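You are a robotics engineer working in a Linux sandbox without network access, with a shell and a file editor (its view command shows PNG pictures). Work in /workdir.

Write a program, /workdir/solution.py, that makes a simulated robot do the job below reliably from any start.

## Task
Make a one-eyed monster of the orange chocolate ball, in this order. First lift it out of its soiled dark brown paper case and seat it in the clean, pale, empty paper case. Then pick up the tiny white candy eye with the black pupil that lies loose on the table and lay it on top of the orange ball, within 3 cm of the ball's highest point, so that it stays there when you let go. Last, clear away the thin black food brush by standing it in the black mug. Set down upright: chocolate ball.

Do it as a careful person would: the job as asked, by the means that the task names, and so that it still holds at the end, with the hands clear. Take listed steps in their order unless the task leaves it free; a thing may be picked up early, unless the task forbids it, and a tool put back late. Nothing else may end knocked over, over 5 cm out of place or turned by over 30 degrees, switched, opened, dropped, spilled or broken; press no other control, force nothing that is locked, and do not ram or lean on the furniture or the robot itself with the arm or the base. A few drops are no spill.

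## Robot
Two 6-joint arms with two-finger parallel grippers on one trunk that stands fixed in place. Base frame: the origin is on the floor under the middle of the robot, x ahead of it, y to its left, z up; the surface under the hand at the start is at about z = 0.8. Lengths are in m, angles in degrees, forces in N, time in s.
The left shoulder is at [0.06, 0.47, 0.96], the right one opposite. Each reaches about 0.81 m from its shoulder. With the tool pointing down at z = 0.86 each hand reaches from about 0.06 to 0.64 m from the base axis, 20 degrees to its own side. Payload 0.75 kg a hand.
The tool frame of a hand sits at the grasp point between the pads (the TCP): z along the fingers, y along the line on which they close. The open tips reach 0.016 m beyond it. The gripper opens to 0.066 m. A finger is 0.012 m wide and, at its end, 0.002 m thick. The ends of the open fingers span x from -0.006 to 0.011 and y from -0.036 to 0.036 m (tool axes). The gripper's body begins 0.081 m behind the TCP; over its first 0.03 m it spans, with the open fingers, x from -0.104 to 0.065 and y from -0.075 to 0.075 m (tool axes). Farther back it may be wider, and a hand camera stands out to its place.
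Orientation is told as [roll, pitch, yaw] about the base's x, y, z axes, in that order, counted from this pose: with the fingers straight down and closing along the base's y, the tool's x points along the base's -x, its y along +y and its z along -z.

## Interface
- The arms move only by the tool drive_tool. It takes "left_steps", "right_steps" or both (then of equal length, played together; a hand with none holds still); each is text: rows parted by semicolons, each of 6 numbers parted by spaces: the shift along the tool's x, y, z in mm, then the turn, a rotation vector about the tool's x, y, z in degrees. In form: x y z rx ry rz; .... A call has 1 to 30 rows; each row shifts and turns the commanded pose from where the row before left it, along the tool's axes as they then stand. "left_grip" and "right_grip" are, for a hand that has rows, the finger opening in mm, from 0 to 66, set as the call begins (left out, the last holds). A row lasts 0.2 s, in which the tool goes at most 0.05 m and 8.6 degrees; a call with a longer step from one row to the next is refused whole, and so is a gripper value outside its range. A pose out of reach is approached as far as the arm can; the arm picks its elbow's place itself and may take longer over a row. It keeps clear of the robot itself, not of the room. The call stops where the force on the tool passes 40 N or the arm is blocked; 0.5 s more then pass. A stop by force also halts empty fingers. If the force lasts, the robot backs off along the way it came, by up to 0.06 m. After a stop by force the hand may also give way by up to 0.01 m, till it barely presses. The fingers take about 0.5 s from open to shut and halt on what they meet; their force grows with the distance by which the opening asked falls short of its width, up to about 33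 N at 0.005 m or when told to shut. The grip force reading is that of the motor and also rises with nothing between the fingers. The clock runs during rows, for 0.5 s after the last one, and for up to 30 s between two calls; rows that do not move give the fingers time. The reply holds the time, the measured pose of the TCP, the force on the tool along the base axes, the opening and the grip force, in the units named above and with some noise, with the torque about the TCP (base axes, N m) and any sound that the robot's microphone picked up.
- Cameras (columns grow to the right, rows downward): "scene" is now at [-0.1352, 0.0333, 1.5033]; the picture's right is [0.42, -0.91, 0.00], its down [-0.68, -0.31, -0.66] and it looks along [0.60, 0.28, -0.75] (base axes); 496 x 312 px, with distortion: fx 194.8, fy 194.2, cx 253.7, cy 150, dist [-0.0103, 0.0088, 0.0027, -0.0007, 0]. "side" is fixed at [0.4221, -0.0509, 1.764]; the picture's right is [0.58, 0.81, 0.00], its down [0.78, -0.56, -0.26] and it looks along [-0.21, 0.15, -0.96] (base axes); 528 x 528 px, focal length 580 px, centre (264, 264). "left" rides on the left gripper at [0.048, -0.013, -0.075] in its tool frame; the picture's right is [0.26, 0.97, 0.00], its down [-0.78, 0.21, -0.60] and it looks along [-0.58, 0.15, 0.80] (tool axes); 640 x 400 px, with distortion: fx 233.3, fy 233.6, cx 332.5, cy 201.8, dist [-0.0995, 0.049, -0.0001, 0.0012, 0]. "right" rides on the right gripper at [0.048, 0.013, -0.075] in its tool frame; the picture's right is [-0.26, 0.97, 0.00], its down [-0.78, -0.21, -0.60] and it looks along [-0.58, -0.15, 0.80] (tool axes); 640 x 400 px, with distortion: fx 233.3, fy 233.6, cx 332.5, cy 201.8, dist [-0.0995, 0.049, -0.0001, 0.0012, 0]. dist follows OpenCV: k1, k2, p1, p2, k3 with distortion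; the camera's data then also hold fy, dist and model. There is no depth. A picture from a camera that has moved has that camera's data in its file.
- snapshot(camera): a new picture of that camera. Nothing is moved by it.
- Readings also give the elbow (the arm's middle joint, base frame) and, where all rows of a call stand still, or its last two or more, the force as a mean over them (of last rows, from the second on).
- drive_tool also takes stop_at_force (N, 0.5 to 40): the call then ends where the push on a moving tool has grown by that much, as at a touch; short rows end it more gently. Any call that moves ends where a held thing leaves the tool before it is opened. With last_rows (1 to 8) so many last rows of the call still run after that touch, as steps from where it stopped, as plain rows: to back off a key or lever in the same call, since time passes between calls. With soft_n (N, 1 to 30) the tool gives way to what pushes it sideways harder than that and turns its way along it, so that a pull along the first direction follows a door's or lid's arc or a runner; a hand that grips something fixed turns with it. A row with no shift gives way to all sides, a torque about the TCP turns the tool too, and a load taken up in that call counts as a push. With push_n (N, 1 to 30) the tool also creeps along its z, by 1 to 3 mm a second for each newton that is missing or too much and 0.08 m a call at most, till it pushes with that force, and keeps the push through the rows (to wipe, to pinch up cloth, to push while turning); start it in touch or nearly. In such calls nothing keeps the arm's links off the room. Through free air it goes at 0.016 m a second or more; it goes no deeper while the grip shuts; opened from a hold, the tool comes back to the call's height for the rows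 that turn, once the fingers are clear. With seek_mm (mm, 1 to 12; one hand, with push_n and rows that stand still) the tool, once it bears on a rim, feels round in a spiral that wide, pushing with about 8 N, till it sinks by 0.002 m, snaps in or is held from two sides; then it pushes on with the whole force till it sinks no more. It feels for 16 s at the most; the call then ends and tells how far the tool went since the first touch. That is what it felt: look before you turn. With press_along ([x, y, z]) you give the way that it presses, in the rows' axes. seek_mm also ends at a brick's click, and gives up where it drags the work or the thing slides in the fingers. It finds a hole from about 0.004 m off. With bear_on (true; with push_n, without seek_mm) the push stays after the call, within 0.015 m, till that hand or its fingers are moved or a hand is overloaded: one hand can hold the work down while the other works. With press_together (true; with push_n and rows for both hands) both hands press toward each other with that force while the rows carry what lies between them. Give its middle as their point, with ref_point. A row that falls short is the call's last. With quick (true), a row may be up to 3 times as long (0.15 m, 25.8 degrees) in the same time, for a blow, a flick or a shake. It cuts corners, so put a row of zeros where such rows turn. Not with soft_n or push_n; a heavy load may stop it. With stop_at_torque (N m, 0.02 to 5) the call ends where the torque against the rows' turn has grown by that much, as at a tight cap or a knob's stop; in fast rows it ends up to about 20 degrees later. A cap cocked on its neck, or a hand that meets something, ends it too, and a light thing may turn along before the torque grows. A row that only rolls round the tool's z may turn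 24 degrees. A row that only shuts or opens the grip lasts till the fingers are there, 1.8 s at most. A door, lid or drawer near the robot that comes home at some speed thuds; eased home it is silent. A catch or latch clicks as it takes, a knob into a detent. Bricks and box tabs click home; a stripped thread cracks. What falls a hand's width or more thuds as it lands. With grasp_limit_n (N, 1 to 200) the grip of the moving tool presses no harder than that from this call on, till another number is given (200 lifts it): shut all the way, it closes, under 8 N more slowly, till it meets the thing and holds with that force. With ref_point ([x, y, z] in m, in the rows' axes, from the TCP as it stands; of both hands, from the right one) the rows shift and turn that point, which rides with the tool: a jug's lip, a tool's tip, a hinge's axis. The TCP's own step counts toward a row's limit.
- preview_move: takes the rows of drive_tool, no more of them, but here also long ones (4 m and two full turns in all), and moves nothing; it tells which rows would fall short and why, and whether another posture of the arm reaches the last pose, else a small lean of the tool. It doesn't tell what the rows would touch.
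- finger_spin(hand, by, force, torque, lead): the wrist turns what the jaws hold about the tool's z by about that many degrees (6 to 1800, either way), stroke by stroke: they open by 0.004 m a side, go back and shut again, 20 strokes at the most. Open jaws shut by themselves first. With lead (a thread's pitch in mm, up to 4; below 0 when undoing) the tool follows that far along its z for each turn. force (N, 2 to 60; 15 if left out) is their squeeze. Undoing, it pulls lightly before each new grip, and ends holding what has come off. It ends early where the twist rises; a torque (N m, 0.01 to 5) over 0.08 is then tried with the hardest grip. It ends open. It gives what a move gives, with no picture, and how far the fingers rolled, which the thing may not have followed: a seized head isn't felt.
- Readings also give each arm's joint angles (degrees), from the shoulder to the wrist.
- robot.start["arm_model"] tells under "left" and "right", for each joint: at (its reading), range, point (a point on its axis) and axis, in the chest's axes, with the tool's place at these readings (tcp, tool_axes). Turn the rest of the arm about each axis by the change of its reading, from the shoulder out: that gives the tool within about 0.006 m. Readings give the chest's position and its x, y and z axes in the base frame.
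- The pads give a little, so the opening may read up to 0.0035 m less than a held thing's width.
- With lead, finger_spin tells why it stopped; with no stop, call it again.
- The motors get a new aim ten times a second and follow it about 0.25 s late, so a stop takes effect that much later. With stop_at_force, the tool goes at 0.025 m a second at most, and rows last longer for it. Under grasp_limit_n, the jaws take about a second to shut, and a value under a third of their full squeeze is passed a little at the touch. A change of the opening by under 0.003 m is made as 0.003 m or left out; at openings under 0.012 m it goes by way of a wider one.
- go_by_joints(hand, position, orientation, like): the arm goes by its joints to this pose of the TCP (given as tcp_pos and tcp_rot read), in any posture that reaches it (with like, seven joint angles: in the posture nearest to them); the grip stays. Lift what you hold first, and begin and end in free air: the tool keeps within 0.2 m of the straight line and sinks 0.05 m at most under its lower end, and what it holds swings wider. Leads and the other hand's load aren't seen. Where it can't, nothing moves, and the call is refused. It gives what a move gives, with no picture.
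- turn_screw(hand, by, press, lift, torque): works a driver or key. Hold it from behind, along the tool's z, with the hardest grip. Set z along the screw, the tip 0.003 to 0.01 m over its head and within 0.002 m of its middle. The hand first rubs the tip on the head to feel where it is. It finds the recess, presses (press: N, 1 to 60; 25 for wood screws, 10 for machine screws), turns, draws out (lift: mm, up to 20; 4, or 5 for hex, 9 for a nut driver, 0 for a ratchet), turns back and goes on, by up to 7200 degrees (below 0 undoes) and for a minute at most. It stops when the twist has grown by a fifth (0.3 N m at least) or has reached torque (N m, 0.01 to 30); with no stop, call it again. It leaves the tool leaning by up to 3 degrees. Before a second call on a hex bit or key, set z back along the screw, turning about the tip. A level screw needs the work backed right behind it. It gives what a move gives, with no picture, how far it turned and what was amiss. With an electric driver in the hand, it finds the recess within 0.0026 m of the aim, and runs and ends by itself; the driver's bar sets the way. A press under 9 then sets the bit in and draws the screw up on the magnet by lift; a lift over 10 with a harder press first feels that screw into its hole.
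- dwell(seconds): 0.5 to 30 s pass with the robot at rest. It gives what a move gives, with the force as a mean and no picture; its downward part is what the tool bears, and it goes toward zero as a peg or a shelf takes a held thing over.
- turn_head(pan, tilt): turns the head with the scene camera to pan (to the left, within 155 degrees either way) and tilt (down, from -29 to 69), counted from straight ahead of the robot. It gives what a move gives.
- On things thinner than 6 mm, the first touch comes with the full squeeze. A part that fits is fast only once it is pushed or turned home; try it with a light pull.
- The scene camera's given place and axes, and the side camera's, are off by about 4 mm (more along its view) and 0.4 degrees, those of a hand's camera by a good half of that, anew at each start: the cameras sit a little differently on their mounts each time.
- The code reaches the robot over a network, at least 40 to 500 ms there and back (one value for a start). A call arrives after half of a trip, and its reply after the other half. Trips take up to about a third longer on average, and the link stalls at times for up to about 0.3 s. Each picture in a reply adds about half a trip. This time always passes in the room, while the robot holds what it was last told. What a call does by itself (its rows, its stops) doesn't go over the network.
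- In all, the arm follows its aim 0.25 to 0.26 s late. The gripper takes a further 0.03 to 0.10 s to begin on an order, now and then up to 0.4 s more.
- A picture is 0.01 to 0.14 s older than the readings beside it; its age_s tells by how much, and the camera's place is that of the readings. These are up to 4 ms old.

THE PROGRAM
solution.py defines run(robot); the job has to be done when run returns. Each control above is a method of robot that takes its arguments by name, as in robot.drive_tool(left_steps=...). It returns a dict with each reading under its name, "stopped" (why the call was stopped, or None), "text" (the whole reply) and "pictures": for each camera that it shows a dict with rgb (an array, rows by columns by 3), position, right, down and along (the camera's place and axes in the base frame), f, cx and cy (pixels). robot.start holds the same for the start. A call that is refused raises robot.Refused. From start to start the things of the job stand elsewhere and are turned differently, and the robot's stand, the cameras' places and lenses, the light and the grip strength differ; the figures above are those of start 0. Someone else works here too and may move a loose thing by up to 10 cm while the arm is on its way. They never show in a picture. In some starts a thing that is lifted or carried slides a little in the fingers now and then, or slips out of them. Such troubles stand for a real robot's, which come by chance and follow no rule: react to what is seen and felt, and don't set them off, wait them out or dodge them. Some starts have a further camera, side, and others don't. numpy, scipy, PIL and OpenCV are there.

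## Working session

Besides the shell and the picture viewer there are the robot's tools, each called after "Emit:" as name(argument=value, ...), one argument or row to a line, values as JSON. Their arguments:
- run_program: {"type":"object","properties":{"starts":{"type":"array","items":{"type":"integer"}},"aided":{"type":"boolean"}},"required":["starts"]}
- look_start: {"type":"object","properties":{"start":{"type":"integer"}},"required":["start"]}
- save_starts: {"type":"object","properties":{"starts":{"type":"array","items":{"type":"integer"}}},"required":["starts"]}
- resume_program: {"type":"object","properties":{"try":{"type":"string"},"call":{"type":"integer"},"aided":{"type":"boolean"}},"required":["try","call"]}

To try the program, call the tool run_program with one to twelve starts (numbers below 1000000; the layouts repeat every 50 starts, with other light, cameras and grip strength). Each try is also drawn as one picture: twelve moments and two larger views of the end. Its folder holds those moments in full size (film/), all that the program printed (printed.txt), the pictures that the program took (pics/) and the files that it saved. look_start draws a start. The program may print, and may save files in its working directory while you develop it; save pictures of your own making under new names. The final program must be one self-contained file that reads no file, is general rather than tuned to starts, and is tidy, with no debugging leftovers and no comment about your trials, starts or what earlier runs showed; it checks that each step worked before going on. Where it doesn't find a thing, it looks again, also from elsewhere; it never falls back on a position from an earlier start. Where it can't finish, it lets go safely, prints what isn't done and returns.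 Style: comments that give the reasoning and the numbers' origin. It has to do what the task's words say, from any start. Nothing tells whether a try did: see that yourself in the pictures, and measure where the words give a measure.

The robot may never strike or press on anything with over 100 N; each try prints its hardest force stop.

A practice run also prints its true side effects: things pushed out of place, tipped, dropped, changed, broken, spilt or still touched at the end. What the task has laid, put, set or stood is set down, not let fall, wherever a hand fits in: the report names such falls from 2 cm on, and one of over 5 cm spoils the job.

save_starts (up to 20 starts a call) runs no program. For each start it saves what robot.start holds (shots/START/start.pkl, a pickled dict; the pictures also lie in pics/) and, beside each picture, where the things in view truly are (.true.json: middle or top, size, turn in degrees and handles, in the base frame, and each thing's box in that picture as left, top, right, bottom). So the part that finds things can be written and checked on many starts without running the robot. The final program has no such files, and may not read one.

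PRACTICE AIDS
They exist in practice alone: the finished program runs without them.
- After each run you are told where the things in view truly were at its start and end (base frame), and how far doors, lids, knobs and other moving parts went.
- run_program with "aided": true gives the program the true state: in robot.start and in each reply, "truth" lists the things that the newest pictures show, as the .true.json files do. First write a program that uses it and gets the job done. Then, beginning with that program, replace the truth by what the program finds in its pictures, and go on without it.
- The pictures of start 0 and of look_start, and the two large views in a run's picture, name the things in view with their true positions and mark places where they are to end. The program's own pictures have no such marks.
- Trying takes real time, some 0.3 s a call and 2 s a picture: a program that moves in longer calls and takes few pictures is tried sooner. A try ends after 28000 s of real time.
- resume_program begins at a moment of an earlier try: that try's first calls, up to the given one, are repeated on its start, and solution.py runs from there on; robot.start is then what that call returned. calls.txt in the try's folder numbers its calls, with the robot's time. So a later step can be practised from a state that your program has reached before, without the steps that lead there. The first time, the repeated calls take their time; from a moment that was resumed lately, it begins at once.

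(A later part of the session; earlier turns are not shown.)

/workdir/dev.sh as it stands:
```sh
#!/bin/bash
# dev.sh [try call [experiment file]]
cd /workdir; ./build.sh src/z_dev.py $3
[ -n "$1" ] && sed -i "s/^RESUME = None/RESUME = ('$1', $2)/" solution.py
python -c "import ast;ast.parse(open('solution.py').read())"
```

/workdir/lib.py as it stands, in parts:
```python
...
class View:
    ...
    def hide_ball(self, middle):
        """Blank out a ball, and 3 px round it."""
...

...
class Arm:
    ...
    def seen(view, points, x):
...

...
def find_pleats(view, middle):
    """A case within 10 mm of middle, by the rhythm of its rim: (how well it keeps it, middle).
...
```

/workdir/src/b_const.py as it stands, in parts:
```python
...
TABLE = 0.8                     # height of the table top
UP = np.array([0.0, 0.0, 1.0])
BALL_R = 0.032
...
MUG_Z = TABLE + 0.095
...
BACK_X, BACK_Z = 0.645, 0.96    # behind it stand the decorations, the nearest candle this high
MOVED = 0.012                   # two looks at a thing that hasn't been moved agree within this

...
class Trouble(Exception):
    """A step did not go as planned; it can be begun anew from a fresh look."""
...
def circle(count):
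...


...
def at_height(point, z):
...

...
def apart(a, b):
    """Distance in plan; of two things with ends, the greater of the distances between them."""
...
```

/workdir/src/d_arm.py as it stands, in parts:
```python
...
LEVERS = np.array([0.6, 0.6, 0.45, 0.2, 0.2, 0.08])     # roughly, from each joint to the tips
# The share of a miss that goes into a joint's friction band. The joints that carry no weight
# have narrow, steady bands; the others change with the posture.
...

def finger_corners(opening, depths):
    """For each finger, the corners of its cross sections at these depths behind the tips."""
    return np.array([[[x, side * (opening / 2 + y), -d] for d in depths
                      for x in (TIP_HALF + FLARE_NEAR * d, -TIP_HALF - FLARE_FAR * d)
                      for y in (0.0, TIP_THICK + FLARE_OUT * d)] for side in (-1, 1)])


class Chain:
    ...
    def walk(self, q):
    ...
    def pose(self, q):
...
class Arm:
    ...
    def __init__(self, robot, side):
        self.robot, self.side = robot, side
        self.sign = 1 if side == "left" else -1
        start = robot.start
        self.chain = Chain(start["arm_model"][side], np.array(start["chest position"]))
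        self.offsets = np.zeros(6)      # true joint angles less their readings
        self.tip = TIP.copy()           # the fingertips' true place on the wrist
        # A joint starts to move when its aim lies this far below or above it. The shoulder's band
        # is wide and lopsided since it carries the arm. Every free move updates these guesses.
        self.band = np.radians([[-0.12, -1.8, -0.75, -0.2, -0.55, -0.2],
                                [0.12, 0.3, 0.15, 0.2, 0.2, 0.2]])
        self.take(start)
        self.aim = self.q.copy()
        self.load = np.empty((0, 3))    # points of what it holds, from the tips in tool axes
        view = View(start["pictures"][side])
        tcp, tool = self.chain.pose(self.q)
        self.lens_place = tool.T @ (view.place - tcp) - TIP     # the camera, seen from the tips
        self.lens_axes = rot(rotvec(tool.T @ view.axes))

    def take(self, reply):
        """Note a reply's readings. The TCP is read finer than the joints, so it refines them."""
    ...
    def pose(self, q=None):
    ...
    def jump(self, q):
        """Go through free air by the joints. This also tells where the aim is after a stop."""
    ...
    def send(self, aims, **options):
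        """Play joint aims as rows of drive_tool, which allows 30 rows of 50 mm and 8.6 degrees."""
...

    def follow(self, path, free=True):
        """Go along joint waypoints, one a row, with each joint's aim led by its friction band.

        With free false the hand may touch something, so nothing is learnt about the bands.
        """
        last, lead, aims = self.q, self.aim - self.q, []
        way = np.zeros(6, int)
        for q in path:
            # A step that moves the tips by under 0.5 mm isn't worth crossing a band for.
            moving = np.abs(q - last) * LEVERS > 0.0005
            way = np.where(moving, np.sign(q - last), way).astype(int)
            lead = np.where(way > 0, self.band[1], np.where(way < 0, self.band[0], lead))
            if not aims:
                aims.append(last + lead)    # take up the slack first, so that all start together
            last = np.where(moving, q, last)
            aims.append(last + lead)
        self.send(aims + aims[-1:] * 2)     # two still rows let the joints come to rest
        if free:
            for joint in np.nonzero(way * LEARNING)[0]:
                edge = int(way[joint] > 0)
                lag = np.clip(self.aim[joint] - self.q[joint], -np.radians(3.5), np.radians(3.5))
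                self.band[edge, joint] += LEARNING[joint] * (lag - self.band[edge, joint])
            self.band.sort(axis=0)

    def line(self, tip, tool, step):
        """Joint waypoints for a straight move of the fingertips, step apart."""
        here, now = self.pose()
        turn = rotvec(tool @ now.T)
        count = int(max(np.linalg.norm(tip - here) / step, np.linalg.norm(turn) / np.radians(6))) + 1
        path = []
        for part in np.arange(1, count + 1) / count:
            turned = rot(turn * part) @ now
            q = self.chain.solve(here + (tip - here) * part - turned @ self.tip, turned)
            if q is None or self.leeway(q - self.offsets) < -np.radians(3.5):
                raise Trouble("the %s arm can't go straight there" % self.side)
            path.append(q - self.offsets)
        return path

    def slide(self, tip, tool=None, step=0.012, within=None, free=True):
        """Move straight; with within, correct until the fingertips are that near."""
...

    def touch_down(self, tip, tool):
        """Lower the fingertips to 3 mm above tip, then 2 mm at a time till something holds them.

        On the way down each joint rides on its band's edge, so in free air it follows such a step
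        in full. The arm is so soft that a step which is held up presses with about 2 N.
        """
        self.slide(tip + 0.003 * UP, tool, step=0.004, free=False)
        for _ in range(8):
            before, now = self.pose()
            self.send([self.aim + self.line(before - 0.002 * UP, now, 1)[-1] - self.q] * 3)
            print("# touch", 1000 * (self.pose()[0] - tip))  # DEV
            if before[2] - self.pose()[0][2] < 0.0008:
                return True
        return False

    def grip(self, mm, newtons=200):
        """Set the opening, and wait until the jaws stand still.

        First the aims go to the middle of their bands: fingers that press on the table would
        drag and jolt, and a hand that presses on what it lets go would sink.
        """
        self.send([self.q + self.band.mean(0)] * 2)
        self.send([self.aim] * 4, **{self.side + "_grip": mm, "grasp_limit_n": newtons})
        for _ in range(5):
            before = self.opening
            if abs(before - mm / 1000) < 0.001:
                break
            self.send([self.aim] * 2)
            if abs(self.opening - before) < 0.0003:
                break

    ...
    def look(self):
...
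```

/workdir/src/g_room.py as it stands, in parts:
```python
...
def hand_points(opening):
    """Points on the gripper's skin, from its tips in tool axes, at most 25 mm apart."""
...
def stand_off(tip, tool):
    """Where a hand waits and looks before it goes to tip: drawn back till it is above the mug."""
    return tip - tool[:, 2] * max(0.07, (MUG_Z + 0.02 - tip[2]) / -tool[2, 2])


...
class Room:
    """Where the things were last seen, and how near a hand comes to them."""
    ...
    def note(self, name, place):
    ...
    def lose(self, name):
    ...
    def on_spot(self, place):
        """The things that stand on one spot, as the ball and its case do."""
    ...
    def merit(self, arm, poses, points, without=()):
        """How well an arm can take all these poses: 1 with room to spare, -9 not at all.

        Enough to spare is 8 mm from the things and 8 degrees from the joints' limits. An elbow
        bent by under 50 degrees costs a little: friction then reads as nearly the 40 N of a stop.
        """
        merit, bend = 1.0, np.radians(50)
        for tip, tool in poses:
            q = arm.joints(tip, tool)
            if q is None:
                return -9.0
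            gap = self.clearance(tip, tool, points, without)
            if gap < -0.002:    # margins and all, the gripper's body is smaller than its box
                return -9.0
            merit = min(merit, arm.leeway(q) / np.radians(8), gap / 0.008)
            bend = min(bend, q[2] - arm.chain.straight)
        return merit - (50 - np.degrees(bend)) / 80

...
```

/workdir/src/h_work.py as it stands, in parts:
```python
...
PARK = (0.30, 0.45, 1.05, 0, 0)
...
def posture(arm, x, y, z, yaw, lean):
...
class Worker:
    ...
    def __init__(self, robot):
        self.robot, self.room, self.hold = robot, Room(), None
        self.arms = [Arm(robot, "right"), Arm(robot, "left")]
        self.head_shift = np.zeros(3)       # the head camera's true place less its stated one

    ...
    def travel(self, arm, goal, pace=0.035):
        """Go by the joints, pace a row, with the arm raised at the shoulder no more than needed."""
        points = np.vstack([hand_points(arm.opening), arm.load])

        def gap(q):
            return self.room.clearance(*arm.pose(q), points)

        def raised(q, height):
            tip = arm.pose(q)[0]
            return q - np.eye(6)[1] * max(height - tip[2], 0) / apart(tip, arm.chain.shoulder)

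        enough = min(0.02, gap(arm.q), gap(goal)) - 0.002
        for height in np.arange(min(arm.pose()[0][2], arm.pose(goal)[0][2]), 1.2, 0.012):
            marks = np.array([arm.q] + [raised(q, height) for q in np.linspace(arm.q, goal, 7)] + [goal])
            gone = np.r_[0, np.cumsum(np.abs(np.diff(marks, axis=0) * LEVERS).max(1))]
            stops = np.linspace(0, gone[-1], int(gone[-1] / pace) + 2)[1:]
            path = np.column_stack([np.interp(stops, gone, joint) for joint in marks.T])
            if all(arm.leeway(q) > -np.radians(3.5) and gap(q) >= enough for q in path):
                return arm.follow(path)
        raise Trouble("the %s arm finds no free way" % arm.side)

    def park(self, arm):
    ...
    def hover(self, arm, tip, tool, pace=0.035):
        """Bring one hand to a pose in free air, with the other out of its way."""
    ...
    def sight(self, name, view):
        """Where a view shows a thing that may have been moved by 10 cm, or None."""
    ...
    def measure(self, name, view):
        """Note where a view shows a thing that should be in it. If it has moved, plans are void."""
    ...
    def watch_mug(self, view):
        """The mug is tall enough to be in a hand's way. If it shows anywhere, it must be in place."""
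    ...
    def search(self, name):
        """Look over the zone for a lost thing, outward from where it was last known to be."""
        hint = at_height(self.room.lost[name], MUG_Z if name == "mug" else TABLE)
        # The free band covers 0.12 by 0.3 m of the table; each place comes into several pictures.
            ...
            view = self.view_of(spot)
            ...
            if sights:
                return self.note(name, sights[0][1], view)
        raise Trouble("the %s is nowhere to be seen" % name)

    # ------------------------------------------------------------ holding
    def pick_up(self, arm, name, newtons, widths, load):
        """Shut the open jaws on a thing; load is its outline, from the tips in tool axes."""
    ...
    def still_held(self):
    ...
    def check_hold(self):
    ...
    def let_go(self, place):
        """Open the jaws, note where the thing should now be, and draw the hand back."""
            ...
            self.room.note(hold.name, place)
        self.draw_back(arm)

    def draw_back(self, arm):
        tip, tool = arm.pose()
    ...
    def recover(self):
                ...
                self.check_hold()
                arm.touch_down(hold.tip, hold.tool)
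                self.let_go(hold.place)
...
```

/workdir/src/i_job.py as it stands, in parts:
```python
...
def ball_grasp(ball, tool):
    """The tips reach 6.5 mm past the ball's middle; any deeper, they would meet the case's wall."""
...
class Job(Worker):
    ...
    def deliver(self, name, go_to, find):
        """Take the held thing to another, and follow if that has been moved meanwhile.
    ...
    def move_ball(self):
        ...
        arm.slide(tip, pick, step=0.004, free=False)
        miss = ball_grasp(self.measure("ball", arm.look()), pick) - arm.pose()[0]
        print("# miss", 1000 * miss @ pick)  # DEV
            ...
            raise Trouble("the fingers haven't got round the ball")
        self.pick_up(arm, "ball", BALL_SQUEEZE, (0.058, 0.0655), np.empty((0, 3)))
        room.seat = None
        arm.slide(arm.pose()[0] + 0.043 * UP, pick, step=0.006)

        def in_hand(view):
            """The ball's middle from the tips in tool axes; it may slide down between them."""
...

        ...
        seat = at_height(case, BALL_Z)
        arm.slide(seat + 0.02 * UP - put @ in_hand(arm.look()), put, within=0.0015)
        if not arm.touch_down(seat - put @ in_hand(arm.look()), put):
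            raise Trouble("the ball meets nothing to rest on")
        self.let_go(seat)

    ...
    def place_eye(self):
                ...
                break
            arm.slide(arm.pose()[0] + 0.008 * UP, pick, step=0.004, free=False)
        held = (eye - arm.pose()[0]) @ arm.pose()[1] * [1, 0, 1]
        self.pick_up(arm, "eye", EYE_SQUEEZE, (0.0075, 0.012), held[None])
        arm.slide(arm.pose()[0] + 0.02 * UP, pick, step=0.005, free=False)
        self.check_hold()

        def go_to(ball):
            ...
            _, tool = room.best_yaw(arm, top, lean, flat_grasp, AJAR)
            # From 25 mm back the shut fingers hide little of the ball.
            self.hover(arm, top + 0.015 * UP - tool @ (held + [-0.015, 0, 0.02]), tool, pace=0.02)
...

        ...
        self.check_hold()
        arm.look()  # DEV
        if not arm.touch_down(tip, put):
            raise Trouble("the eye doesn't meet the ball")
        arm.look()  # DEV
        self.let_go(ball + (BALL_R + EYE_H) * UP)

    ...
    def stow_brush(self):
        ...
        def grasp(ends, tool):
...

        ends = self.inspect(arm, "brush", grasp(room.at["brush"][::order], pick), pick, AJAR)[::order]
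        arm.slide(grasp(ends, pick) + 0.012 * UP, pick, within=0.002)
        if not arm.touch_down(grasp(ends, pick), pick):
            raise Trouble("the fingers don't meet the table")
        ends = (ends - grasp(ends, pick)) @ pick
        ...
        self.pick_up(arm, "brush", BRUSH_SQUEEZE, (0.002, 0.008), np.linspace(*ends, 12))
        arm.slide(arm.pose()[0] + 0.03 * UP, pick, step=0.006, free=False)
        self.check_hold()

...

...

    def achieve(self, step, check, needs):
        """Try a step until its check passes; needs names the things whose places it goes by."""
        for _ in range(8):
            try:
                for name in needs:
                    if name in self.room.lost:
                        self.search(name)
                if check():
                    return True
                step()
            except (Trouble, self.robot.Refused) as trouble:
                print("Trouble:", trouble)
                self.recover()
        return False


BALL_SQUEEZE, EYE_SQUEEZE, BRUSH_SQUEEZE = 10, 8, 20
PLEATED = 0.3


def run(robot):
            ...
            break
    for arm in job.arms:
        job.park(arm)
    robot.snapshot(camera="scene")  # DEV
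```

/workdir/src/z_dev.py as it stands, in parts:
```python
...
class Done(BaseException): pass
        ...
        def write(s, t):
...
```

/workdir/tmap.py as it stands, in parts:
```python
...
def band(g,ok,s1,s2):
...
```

```bash
cd /workdir && cat > ed.py <<'EOF'
def sub(f,a,b,n=1):
    f='/workdir/src/'+f; s=open(f).read(); assert s.count(a)>=1,(f,a); assert n==0 or s.count(a)==n,(f,a,s.count(a)); open(f,'w').write(s.replace(a,b))
def between(f,a,b,new):
    f='/workdir/src/'+f; s=open(f).read(); i=s.index(a); j=s.index(b,i) if b else len(s); open(f,'w').write(s[:i]+new+s[j:])
EOF
python - <<'EOF'
from ed import *
between('d_arm.py','# The share of a miss','\n\ndef finger_corners','''# A joint starts to move when its aim lies this far below or above it. The shoulder carries the
# arm, so its band shifts and widens with the wrist's reach, by SAG for each metre.
BAND = np.radians([[-0.12, 0.0, -0.8, -0.1, -0.25, -0.15], [0.12, 0.4, 0.05, 0.1, 0.2, 0.15]])
SAG = np.radians([[0, -5.5, 0, 0, 0, 0], [0, -1.35, 0, 0, 0, 0]])
# The share of a miss that goes into a band. It is small since each move also scatters by 0.2 degrees.
LEARNING = np.array([0.1, 0.25, 0.25, 0.1, 0.2, 0.1])
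''')
between('d_arm.py','        # A joint starts to move when its aim lies this far below or above it. The shoulder\'s','        self.take(start)','''        self.learnt = np.zeros((2, 6))  # what free moves have shown about the friction bands
''')
between('d_arm.py','    def follow(self','    def line(self','''    def band(self, q):
        return BAND + SAG * apart(self.chain.walk(q)[2][4], self.chain.shoulder) + self.learnt

    def follow(self, path, free=True):
        """Go along joint waypoints, one a row, with each joint's aim led by its friction band.

        With free false the hand may touch something, so nothing is learnt about the bands.
        """
        last, lead, aims = self.q, self.aim - self.q, []
        way = np.zeros(6, int)
        for q in path:
            # A step that moves the tips by under 0.5 mm isn't worth crossing a band for.
            moving = np.abs(q - last) * LEVERS > 0.0005
            way = np.where(moving, np.sign(q - last), way).astype(int)
            lead = np.choose(way + 1, [self.band(q)[0], lead, self.band(q)[1]])
            if not aims:
                aims.append(last + lead)    # take up the slack first, so that all start together
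            last = np.where(moving, q, last)
            aims.append(last + lead)
        self.send(aims + aims[-1:] * 2)     # two still rows let the joints come to rest
        if free:
            miss = np.clip(last - self.q, -np.radians(1), np.radians(1))
            self.learnt += LEARNING * miss * [way < 0, way > 0]

''')
between('d_arm.py','    def touch_down(self','    def grip(self','''    def lower(self, tip, tool, past=0.012):
        """Go down to 4 mm above tip, then 2 mm at a time to past below it; True if held up before.

        On the way down each joint rides on its band's edge, so in free air it follows such a step
        to 0.5 mm, and a lag of 2 mm is a touch. The arm is so soft that this presses with 2 to 3 N.
        """
        self.slide(tip + 0.004 * UP, tool, step=0.004, free=False)
        asked = self.pose()[0][2]
        for _ in range(12):
            here, now = self.pose()
            step = min(here[2] - tip[2] + past, 0.002)
            if step < 0.0005:
                break
            self.send([self.aim + self.line(here - step * UP, now, 1)[-1] - self.q] * 3)
            asked -= step
            print("# touch", 1000 * (self.pose()[0] - tip))  # DEV
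            if self.pose()[0][2] > max(asked + 0.002, here[2] - 0.001):
                return True
        return False

    def rise(self, height):
        """Go straight up, slowly and without learning: the fingers may be touching something."""
        self.slide(self.pose()[0] + height * UP, step=0.006, free=False)

''')
sub('d_arm.py','self.q + self.band.mean(0)','self.q + self.band(self.q).mean(0)')

between('h_work.py','        enough = min(0.02','            marks =','''        if gap(goal) < -0.005:
            raise Trouble("there is no room for the %s hand" % arm.side)
        for _ in range(7):      # out of a case or the mug the only way is up
            if gap(arm.q) < 0:
                arm.rise(0.02)
        enough = min(0.02, gap(arm.q), gap(goal)) - 0.002
        # A load is kept low, so that a slip is a short fall; else the way leads over anything.
        lowest = min(arm.pose()[0][2], arm.pose(goal)[0][2]) if self.hold else SAFE_Z
        for height in np.arange(lowest, 1.2, 0.012):
''')
sub('b_const.py','MOVED = 0.012','SAFE_Z = MUG_Z + 0.02           # fingertips at this height clear all that stands in it\nMOVED = 0.012')
sub('g_room.py','(MUG_Z + 0.02 - tip[2])','(SAFE_Z - tip[2])')
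sub('g_room.py','bent by under 50','bent by under 45'); sub('g_room.py','np.radians(50)','np.radians(45)'); sub('g_room.py','(50 - np','(45 - np')
between('h_work.py','        raise Trouble("the %s is nowhere','\n    # ---','''        return False
''')
sub('h_work.py','''                return self.note(name, sights[0][1], view)
''','''                self.note(name, sights[0][1], view)
                return True
''')
between('h_work.py','        self.draw_back(arm)\n\n    def draw_back',None,'''        arm.rise(0.045)

    def put_back(self):
        """Set the held thing down where it was taken, or next to there if that place is taken."""
        hold, arm = self.hold, self.hold.arm
        points = np.vstack([hand_points(hold.mm / 1000), arm.load])
        points = points[(hold.tip + points @ hold.tool.T)[:, 2] > TABLE + 0.012]
        own = [name for name in self.room.on_spot(hold.place) if "case" in name and hold.name == "ball"]
        for shift in np.vstack([np.zeros(3), 0.05 * circle(8), 0.09 * circle(12)]):
            tip = hold.tip + shift
            poses = [(tip, hold.tool), (tip + 0.045 * UP, hold.tool)]
            if self.room.merit(arm, poses, points, () if shift.any() else own) > -5:
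                break
        if apart(arm.pose()[0], tip) > 0.005:
            self.hover(arm, tip + 0.045 * UP, hold.tool, pace=0.02)
        self.check_hold()
        arm.lower(tip + 0.004 * UP, hold.tool, 0.016)    # it may have slid down in the fingers
        self.let_go(hold.place + shift)

    def recover(self):
        """After trouble: put back what is held, and get both hands clear."""
        if self.hold:
            arm = self.hold.arm
            arm.send([arm.aim] * 3)     # time for the jaws to shut if they are empty
            if self.still_held():
                self.put_back()
            else:
                self.room.lost[self.hold.name] = arm.pose()[0]
                self.let_go(None)
        for arm in self.arms:
            if arm.pose()[0][2] < TABLE + 0.04:
                arm.rise(0.045)
            self.park(arm)
            arm.jump(posture(arm, *PARK))


''')

between('i_job.py','        miss = ball_grasp(self.measure','        self.pick_up(arm, "ball"','''        print("# miss", 1000 * (tip - arm.pose()[0]) @ pick)  # DEV
        arm.look()  # DEV
        if np.linalg.norm(tip - arm.pose()[0]) > 0.005:
            raise Trouble("the fingers haven't got round the ball")
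''')
sub('i_job.py','arm.slide(arm.pose()[0] + 0.043 * UP, pick, step=0.006)','arm.rise(0.044)')
between('i_job.py','        arm.slide(seat + 0.02 * UP - put','        self.let_go(seat)','''        arm.slide(seat + 0.025 * UP - put @ in_hand(arm.look()), put, within=0.0015)
        if not arm.lower(seat - put @ in_hand(arm.look()), put):
            raise Trouble("the ball meets nothing to rest on")
        view = arm.look()
        view.hide_ball(seat)
        print("# pleats", find_pleats(view, case))  # DEV
        if find_pleats(view, case)[0] < PLEATED:
            raise room.lose("clean case")
''')
sub('i_job.py','arm.touch_down(','arm.lower(',0)
sub('i_job.py','arm.slide(arm.pose()[0] + 0.008 * UP, pick, step=0.004, free=False)','arm.rise(0.008)')
sub('i_job.py','arm.slide(arm.pose()[0] + 0.02 * UP, pick, step=0.005, free=False)','arm.rise(0.02)')
sub('i_job.py','arm.slide(arm.pose()[0] + 0.03 * UP, pick, step=0.006, free=False)','arm.rise(0.03)')
between('i_job.py','            # From 25 mm back','        self.let_go(ball +','''            self.hover(arm, top + 0.018 * UP - tool @ held, tool, pace=0.02)
            return tool

        ball, put = self.deliver("ball", go_to, lambda _: self.sight("ball", arm.look()))
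        arm.slide(ball + (BALL_R + 0.01) * UP - put @ held, put, step=0.008, within=0.0012)
        room.note("ball", ball)
        ball = self.measure("ball", arm.look())
        # Fingers that touch the ball would rock it as they open, and it would throw the eye off
        # as it rocks back. So they stop 2 mm short, twice what the ball's height may be off.
        tip = ball + (BALL_R + 0.002) * UP - put @ held
        if arm.lower(tip, put, 0) or arm.pose()[0][2] < tip[2] - 0.001:
            arm.slide(at_height(tip, arm.pose()[0][2] + 0.002), put, within=0.001)
        self.check_hold()
        print("# release", 1000 * (arm.pose()[0] - tip))  # DEV
        arm.look()  # DEV
''')
sub('i_job.py','''        arm.slide(grasp(ends, pick) + 0.012 * UP, pick, within=0.002)
''','''        arm.slide(grasp(ends, pick) + 0.012 * UP, pick, within=0.002)
        self.sight("brush", arm.look())  # DEV
''')
sub('i_job.py','''        arm.look()  # DEV
        arm.lower(tip, put)
''','''        arm.lower(tip, put)
        self.watch_mug(arm.look())
''')
between('i_job.py','    def achieve','\n\nBALL_SQUEEZE','''    def achieve(self, step, check, needs):
        """Try a step until its check passes; needs names the things whose places it goes by."""
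        for attempt in range(8):
            try:
                if self.troubled:
                    self.recover()
                    self.troubled = False
                for name in needs:
                    if name in self.room.lost and not self.search(name):
                        print("The %s is nowhere to be seen." % name)
                        return False
                if check():
                    return True
                step()
            except (Trouble, self.robot.Refused) as trouble:
                print("Trouble:", trouble)
                self.troubled = True
        return False
''')
sub('h_work.py','self.robot, self.room, self.hold = robot, Room(), None','self.robot, self.room, self.hold, self.troubled = robot, Room(), None, False')
sub('i_job.py','''    for arm in job.arms:
        job.park(arm)
''','''    job.recover()
''')
EOF
./dev.sh
```

```text
(no output)
```

Emit:
run_program(
  starts=[8,1,3],
  aided=true,
)

```text
start 8: the program ran to its end; ended at 310 s after 184 calls; force stops 0; side effects: none; picture: runs/012_start8/film.png
truly, at the start (base frame, m): chocolate bomb middle [0.43, -0.14, 0.833], turned -90.0 degrees; paper case middle [0.397, -0.017, 0.814], turned -96.0 degrees; candy eye middle [0.299, -0.144, 0.802], turned 12.0 degrees; food brush middle [0.287, -0.022, 0.803], turned -106.0 degrees; mug middle [0.403, 0.171, 0.847], turned -98.0 degrees; soiled paper case middle [0.43, -0.14, 0.814], turned -90.0 degrees; round piping nozzle middle [0.522, -0.444, 0.814], turned -4.0 degrees; short flameless candle middle [0.698, -0.238, 0.875], turned -50.0 degrees; right table drawer middle [0.471, -0.32, 0.683], slid to 0.0 (shut 0.0, open 0.36); grass piping nozzle middle [0.601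, -0.444, 0.814], turned -177.0 degrees; round-tip piping bag middle [0.519, -0.538, 0.82]; right eye of the bomb middle [0.663, -0.007, 0.866], turned -116.0 degrees; left eye of the bomb middle [0.655, 0.01, 0.866], turned -79.0 degrees
truly, at the end (base frame, m): chocolate bomb middle [0.397, -0.017, 0.833], turned -78.0 degrees; paper case middle [0.397, -0.017, 0.814], turned -96.0 degrees; candy eye middle [0.396, -0.02, 0.867], turned 14.0 degrees; food brush middle [0.416, 0.207, 0.875], turned -117.0 degrees; mug middle [0.403, 0.171, 0.847], turned -98.0 degrees; round piping nozzle middle [0.522, -0.444, 0.814], turned -4.0 degrees; soiled paper case middle [0.43, -0.14, 0.814], turned -90.0 degrees; remote off button middle [0.566, 0.52, 0.815], slid to -0.0 (shut 0.0, open 0.002); round-tip piping bag middle [0.519, -0.538, 0.82]; candle remote middle [0.58, 0.52, 0.807], turned -90.0 degrees; remote on button middle [0.601, 0.52, 0.815], slid to -0.0 (shut 0.0, open 0.002); grass piping nozzle middle [0.601, -0.444, 0.814], turned -177.0 degrees; sponge middle [0.545, 0.67, 0.816]; right table drawer middle [0.471, -0.32, 0.683], slid to 0.0 (shut 0.0, open 0.36); grass-tip piping bag middle [0.602, -0.538, 0.821]; left table drawer middle [0.471, 0.32, 0.683], slid to 0.0 (shut 0.0, open 0.36)
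truly, parts that move: right table drawer slides from 0 (shut) to 360 (open) mm: 0 at the start, 0 to 0 on the way, 0 at the end; remote on button slides from 0 (shut) to 2 (open) mm: -0 at the start, -0 to -0 on the way, -0 at the end; left table drawer slides from 0 (shut) to 360 (open) mm: 0 at the start, 0 to 0 on the way, 0 at the end; remote off button slides from 0 (shut) to 2 (open) mm: -0 at the start, -0 to -0 on the way, -0 at the end; dial turns from 0 (shut) to 355 (open) degrees: 0 at the start, 0 to 0 on the way, 0 at the end; string lights switch slides from -12 (shut) to 0 (open) mm: -0 at the start, -0 to -0 on the way, -0 at the end
126 Trouble: the mug isn't where it was

start 1: the program ran to its end; ended at 266 s after 129 calls; force stops 0; side effects: bomb tipped; spare case was pushed out of place; bomb was dropped, not set down; picture: runs/012_start1/film.png
truly, at the start (base frame, m): chocolate bomb middle [0.48, -0.09, 0.833], turned -90.0 degrees; paper case middle [0.458, 0.07, 0.814], turned -174.0 degrees; candy eye middle [0.445, -0.008, 0.802], turned -169.0 degrees; food brush middle [0.322, 0.027, 0.803], turned -125.0 degrees; mug middle [0.464, 0.215, 0.847], turned 43.0 degrees; soiled paper case middle [0.48, -0.09, 0.814], turned -90.0 degrees
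truly, at the end (base frame, m): chocolate bomb middle [0.475, 0.11, 0.832], turned 5.0 degrees; paper case middle [0.579, 0.217, 0.815], turned -127.0 degrees; candy eye middle [0.445, -0.008, 0.802], turned -169.0 degrees; food brush middle [0.322, 0.027, 0.803], turned -125.0 degrees; mug middle [0.464, 0.215, 0.847], turned 43.0 degrees; round piping nozzle middle [0.572, -0.394, 0.814], turned -4.0 degrees; round-tip piping bag middle [0.569, -0.488, 0.82]; soiled paper case middle [0.48, -0.092, 0.814], turned -89.0 degrees; remote off button middle [0.616, 0.57, 0.815], slid to -0.0 (shut 0.0, open 0.002); candle remote middle [0.63, 0.57, 0.807], turned -90.0 degrees; grass piping nozzle middle [0.651, -0.394, 0.814], turned -177.0 degrees; remote on button middle [0.651, 0.57, 0.815], slid to -0.0 (shut 0.0, open 0.002); left table drawer middle [0.521, 0.37, 0.683], slid to 0.0 (shut 0.0, open 0.36); right table drawer middle [0.521, -0.27, 0.683], slid to 0.0 (shut 0.0, open 0.36)
truly, parts that move: right table drawer slides from 0 (shut) to 360 (open) mm: 0 at the start, 0 to 0 on the way, 0 at the end; left table drawer slides from 0 (shut) to 360 (open) mm: 0 at the start, 0 to 0 on the way, 0 at the end; remote on button slides from 0 (shut) to 2 (open) mm: -0 at the start, -0 to -0 on the way, -0 at the end; remote off button slides from 0 (shut) to 2 (open) mm: -0 at the start, -0 to -0 on the way, -0 at the end; string lights switch slides from -12 (shut) to 0 (open) mm: -0 at the start, -0 to -0 on the way, -0 at the end
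 53 Trouble: the ball isn't between the fingers
 84 Trouble: the ball isn't between the fingers
102 Trouble: the clean case isn't where it was
117 Trouble: neither hand can take the ball to its place
120 Trouble: neither hand can take the ball to its place
122 Trouble: neither hand can take the ball to its place
124 Trouble: neither hand can take the ball to its place
126 Trouble: neither hand can take the ball to its place
126 Not done: move_ball

start 3: the program ran to its end; ended at 931 s after 578 calls; force stops 0; side effects: bomb tipped; used case was pushed out of place; picture: runs/012_start3/film.png
truly, at the start (base frame, m): chocolate bomb middle [0.43, -0.09, 0.833], turned -90.0 degrees; paper case middle [0.397, 0.07, 0.814], turned 30.0 degrees; candy eye middle [0.249, -0.105, 0.802], turned -56.0 degrees; food brush middle [0.318, 0.017, 0.803], turned -85.0 degrees; mug middle [0.38, 0.238, 0.847], turned -156.0 degrees; soiled paper case middle [0.43, -0.09, 0.814], turned -90.0 degrees; skeleton hand ornament middle [0.648, 0.218, 0.821], turned -90.0 degrees; chocolate bomb with eyes middle [0.661, 0.053, 0.833], turned -90.0 degrees
truly, at the end (base frame, m): chocolate bomb middle [0.397, 0.096, 0.833], turned -2.0 degrees; paper case middle [0.395, 0.097, 0.814], turned 29.0 degrees; candy eye middle [0.394, 0.097, 0.867], turned -32.0 degrees; food brush middle [0.314, 0.011, 0.803], turned -84.0 degrees; mug middle [0.38, 0.238, 0.847], turned -156.0 degrees; round piping nozzle middle [0.522, -0.394, 0.814], turned -4.0 degrees; soiled paper case middle [0.405, -0.146, 0.814], turned -120.0 degrees; round-tip piping bag middle [0.519, -0.488, 0.82]; remote off button middle [0.566, 0.57, 0.815], slid to -0.0 (shut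 0.0, open 0.002); grass piping nozzle middle [0.601, -0.394, 0.814], turned -177.0 degrees; candle remote middle [0.58, 0.57, 0.807], turned -90.0 degrees; remote on button middle [0.601, 0.57, 0.815], slid to -0.0 (shut 0.0, open 0.002); grass-tip piping bag middle [0.602, -0.488, 0.821]; left table drawer middle [0.471, 0.37, 0.683], slid to 0.0 (shut 0.0, open 0.36); right table drawer middle [0.471, -0.27, 0.683], slid to 0.0 (shut 0.0, open 0.36); sponge middle [0.545, 0.72, 0.816]
truly, parts that move: right table drawer slides from 0 (shut) to 360 (open) mm: 0 at the start, 0 to 0 on the way, 0 at the end; left table drawer slides from 0 (shut) to 360 (open) mm: 0 at the start, 0 to 0 on the way, 0 at the end; remote off button slides from 0 (shut) to 2 (open) mm: -0 at the start, -0 to -0 on the way, -0 at the end; remote on button slides from 0 (shut) to 2 (open) mm: -0 at the start, -0 to -0 on the way, -0 at the end; string lights switch slides from -12 (shut) to 0 (open) mm: -0 at the start, -0 to -0 on the way, -0 at the end
as stopped: stopped in row 22 (right hand): the held thing left the tool; the commanded pose is now the measured one
 65 Trouble: the clean case has moved
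115 Trouble: the eye isn't where it was
133 Trouble: the eye isn't where it was
151 Trouble: the eye isn't where it was
168 Trouble: the eye isn't where it was
184 Trouble: the eye isn't where it was
253 Trouble: the mug isn't where it was
301 Trouble: the mug isn't where it was
347 Trouble: the mug isn't where it was
389 Trouble: the mug isn't where it was
435 Trouble: the mug isn't where it was
484 Trouble: the mug isn't where it was
526 Trouble: the mug isn't where it was
566 Trouble: the mug isn't where it was
566 Not done: stow_brush
```

```bash
cd /workdir && cut -c1-150 runs/012_start1/out.txt | sed -n '8,60p' | grep -v 'sight mug'; python lg.py 012_start1 41 104 | cut -c1-200
```

```text
 34 # plan ball right 35.0 0.6220022379735396
 36 # sight clean case [array([1.99, 3.11, 0.  ])]
 39 # sight ball [array([-0.31,  0.75,  0.82])]
 42 # sight ball [array([-0.87,  0.12,  0.86])]
 47 # miss [ 0.74 -0.04  0.65]
 51 # grip ball 0.0625 8.1
 53 Trouble: the ball isn't between the fingers
 56 # touch [-0.   -0.06  0.86]
 57 # touch [-0.16  0.11 -1.22]
 58 # touch [-0.56 -0.38 -3.15]
 59 # touch [-0.4  -0.32 -4.1 ]
 60 # touch [-0.1  -0.18 -4.19]
 66 # plan ball right 35.0 0.5983836270958994
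 68 # sight clean case [array([-0.11,  0.31,  0.  ])]
 71 # sight ball [array([ 1.59, -1.42, -0.75])]
 74 # sight ball [array([-2.52, -1.21,  0.08])]
 78 # miss [0.99 1.14 1.23]
 82 # grip ball 0.0627 7.8
 84 Trouble: the ball isn't between the fingers
 87 # touch [-1.01 -1.66  0.72]
 88 # touch [-1.02 -1.81 -0.57]
 89 # touch [-1.2  -1.91 -4.31]
 90 # touch [-0.51 -1.24 -4.26]
 91 # touch [-0.32 -1.11 -4.24]
 98 # plan ball right 35.0 0.5971568213149338
102 # sight clean case []
102 Trouble: the clean case isn't where it was
107 # search clean case [464.25  71.67 800.  ] []
109 # search clean case [440.  20. 800.] []
111 # search clean case [520.  20. 800.] []
113 # search clean case [440. 180. 800.] []
115 # search clean case [360.  20. 800.] []
117 # search clean case [520. 180. 800.] [(np.float64(0.30833333333333335), array([465.08, 181.62, 829.  ]))]
117 # plan ball right 10.0 -9.10471975511966
117 Trouble: neither hand can take the ball to its place
120 # plan ball right 10.0 -9.10471975511966
120 Trouble: neither hand can take the ball to its place
122 # plan ball right 10.0 -9.10471975511966
122 Trouble: neither hand can take the ball to its place
124 # plan ball right 10.0 -9.10471975511966
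124 Trouble: neither hand can take the ball to its place
126 # plan ball right 10.0 -9.10471975511966
126 Trouble: neither hand can take the ball to its place
126 Not done: move_ball
41 100.6 r 11 [ 484.8 -100.8  860.3] F [-9.1 -8.8  4.3] o 66.0 0.0    
43 103.1 r 4 [ 484.7 -102.   858.7] F [3.6 1.2 5. ] o 66.0 0.1    
44 104.9 r 4 [ 483.5 -101.4  857.5] F [3.5 3.4 4.6] o 66.0 0.1    
45 106.8 r 4 [ 483.3 -101.5  857.7] F [ 1.3  1.8 -8.6] o 66.0 0.0    
46 108.6 r 4 [ 483.3 -101.1  858.7] F [ 0.   0.1 -9. ] o 66.0 0.0    
47 111.1 r 8 [ 484.9 -101.2  842.3] F [-0.9  0.5  6.6] o 65.8 0.0    
49 113.2 r 2 [ 484.9 -101.5  841.8] F [ 3.1  2.6 -2.7] o 65.6 0.1    
50 115.3 r 4 [ 485.  -101.7  841.9] F [ 2.8  2.2 -0.2] o 62.5 8.6 0   
51 116.6 r 2 [ 484.9 -101.7  841.9] F [2.3 1.1 0.3] o 62.5 8.1    chocolate[480 -91 833 -90   0] 
52 119.7 r 11 [ 483.9 -102.3  883.3] F [  0.2  -0.9 -10.1] o 62.5 8.4    chocolate[480 -92 875 -90   0] 
54 122.0 r 3 [ 483.3 -101.3  884.1] F [-0.3  0.4 -8.8] o 62.5 8.2    chocolate[479 -91 876 -90   0] 
55 125.4 r 12 [ 484.6 -101.6  848.4] F [1.6 0.6 5.6] o 62.5 8.6    chocolate[480 -91 840 -90   0] 
56 126.9 r 3 [ 484.8 -101.6  846.8] F [0.4 1.1 5.3] o 62.5 8.4    chocolate[480 -91 838 -90   0] 
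57 128.4 r 3 [ 484.7 -101.5  844.7] F [2.1 2.4 5.8] o 62.5 8.6    chocolate[480 -91 836 -90   0] 
58 130.0 r 3 [ 484.3 -102.   842.8] F [2.4 2.8 5.4] o 62.5 8.8    chocolate[480 -91 834 -90   0] 
59 131.6 r 3 [ 484.5 -102.   841.8] F [1.  2.6 7.1] o 62.5 8.4    chocolate[480 -91 833 -90   0] 
60 133.1 r 3 [ 484.8 -101.9  841.7] F [-2.4 -0.6  7.9] o 62.5 8.8    
61 134.5 r 2 [ 485.3 -101.9  841.9] F [ 5.6  4.1 -1.9] o 62.5 8.0    
62 136.2 r 4 [ 485.3 -102.1  842. ] F [ 3.1  1.  -0.3] o 65.3 0.1 66   chocolate[481 -91 834 -90   1] soiled pa[480 -90 815 -90   1] 
63 139.4 r 11 [ 483.8 -100.9  885.2] F [-0.2  0.3 -9. ] o 65.6 0.0    chocolate[480 -92 833 -90   0] soiled pa[480 -91 814 -90   0] 
64 143.8 r 17 [ 291.3 -350.1 1064.4] F [11.7  6.3  3.9] o 65.6 0.1    
65 144.9 r 1 [ 290.4 -350.3 1063.8] F [-5.  -1.1 -1.2] o 65.6 0.1    
66 146.2 l 1 [ 299.5  456.  1065.4] F [0.1 0.7 3.4] o 66.0 0.0    
67 151.4 r 18 [429.7  13.4 925.3] F [ -9.8 -13.1   1.2] o 65.6 0.0    
70 155.9 r 10 [ 438.4 -139.7  925.4] F [12.3 11.8 -1.8] o 65.6 0.1    
73 160.6 r 11 [ 486.  -102.   860.8] F [-11.4  -8.4   3.3] o 65.6 0.0    
75 163.2 r 4 [ 482.8 -102.7  857.4] F [14.4 10.4 -5.5] o 65.6 0.2    
76 165.0 r 4 [ 482.8 -103.6  857.4] F [12.7 13.  -5.9] o 65.6 0.1    
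77 166.8 r 4 [ 483.9 -104.4  858.2] F [ 1.8  0.8 -7.7] o 65.6 0.0    
78 169.3 r 8 [ 484.6 -104.8  842.2] F [2.3 2.2 6.6] o 65.3 0.0    chocolate[481 -93 834 -90   2] soiled pa[480 -92 815 -89   2] 
80 171.3 r 2 [ 484.5 -104.9  841.8] F [ 1.5  1.6 -1.6] o 65.1 0.1    chocolate[481 -93 834 -89   1] soiled pa[481 -92 815 -89   1] 
81 173.3 r 4 [ 484.4 -104.9  841.8] F [1.6 0.9 1.4] o 62.7 8.1 0   chocolate[481 -93 833 -89   0] soiled pa[480 -92 814 -89   0] 
82 174.6 r 2 [ 484.4 -104.9  841.9] F [1.9 0.5 0. ] o 62.7 7.8    
83 177.7 r 11 [ 483.3 -105.5  883.7] F [ 0.2 -0.3 -9.9] o 62.7 8.4    chocolate[480 -94 875 -89   1] 
85 180.0 r 3 [ 483.2 -105.3  884.8] F [ 2.9  3.4 -9.4] o 62.7 8.3    chocolate[480 -94 876 -89   0] 
86 183.4 r 12 [ 483.2 -106.6  849.4] F [2.4 1.9 5.1] o 62.7 7.9    chocolate[480 -94 841 -89   0] 
87 185.0 r 3 [ 483.3 -106.5  846.6] F [1.7 0.1 4.8] o 62.7 7.9    chocolate[480 -94 838 -89   0] 
88 186.5 r 3 [ 483.3 -106.7  845.3] F [1.1 1.7 5.6] o 62.7 7.1    chocolate[480 -94 837 -89   0] 
89 188.1 r 3 [ 483.2 -106.8  841.6] F [-0.8 -1.5  5.2] o 62.7 8.0    chocolate[480 -94 833 -89   0] 
90 189.6 r 3 [ 483.9 -106.2  841.6] F [-1.1  0.3  6. ] o 62.7 7.9    
91 191.2 r 3 [ 484.1 -106.1  841.6] F [-4.4 -2.6  7.8] o 62.7 7.8    
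92 192.5 r 2 [ 484.  -106.2  841.5] F [ 3.8  2.6 -0.7] o 62.7 8.1    
93 194.7 r 4 [ 483.7 -105.7  841.6] F [-2.  -0.2 -0.4] o 62.7 7.8 65   chocolate[480 -93 833 -89   0] 
94 196.1 r 2 [ 483.7 -105.8  841.6] F [-1.6 -1.  -0.4] o 62.7 8.3    
95 199.2 r 11 [ 481.5 -106.6  884.2] F [ 0.7  0.8 -9.9] o 62.7 8.0    chocolate[479 -95 876 -89   1] 
96 203.8 r 17 [ 291.6 -350.6 1065.6] F [11.3  6.2  3.4] o 62.7 8.3    chocolate[ 291 -350 1055 -126   35] 
97 204.9 r 1 [ 291.1 -350.5 1064.7] F [0.1 0.2 6.4] o 62.7 8.3    chocolate[ 290 -350 1054 -126   36] 
98 206.1 l 1 [ 298.6  456.1 1061.8] F [-1.4  0.5  0.5] o 66.0 0.1    chocolate[ 290 -350 1053 -126   36] 
99 211.5 r 18 [427.2  11.5 925.3] F [-11.4 -15.7  -1.6] o 62.7 8.1    chocolate[423  23 916 -78   1] 
100 212.8 r 2 [427.4  11.7 925.1] F [ 9.3 10.2  0.1] o 62.7 7.9    
101 214.5 r 4 [427.4  11.7 924.8] F [ 8.8 10.6  1.5] o 65.6 0.1 66   chocolate[474 100 832  10 165] paper cas[ 570  209  815 -124    0] 
102   snap  chocolate[507 149 832 -34  90]
103 219.8 r 18 [ 291.6 -348.2 1062.7] F [10.4  5.8  2.7] o 65.6 0.1    chocolate[475 110 832   5 177] paper cas[ 579  217  815 -127    0] 
104 221.0 r 1 [ 291.  -349.8 1062.6] F [-2.1  0.5  0.4] o 65.6 0.0    
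```

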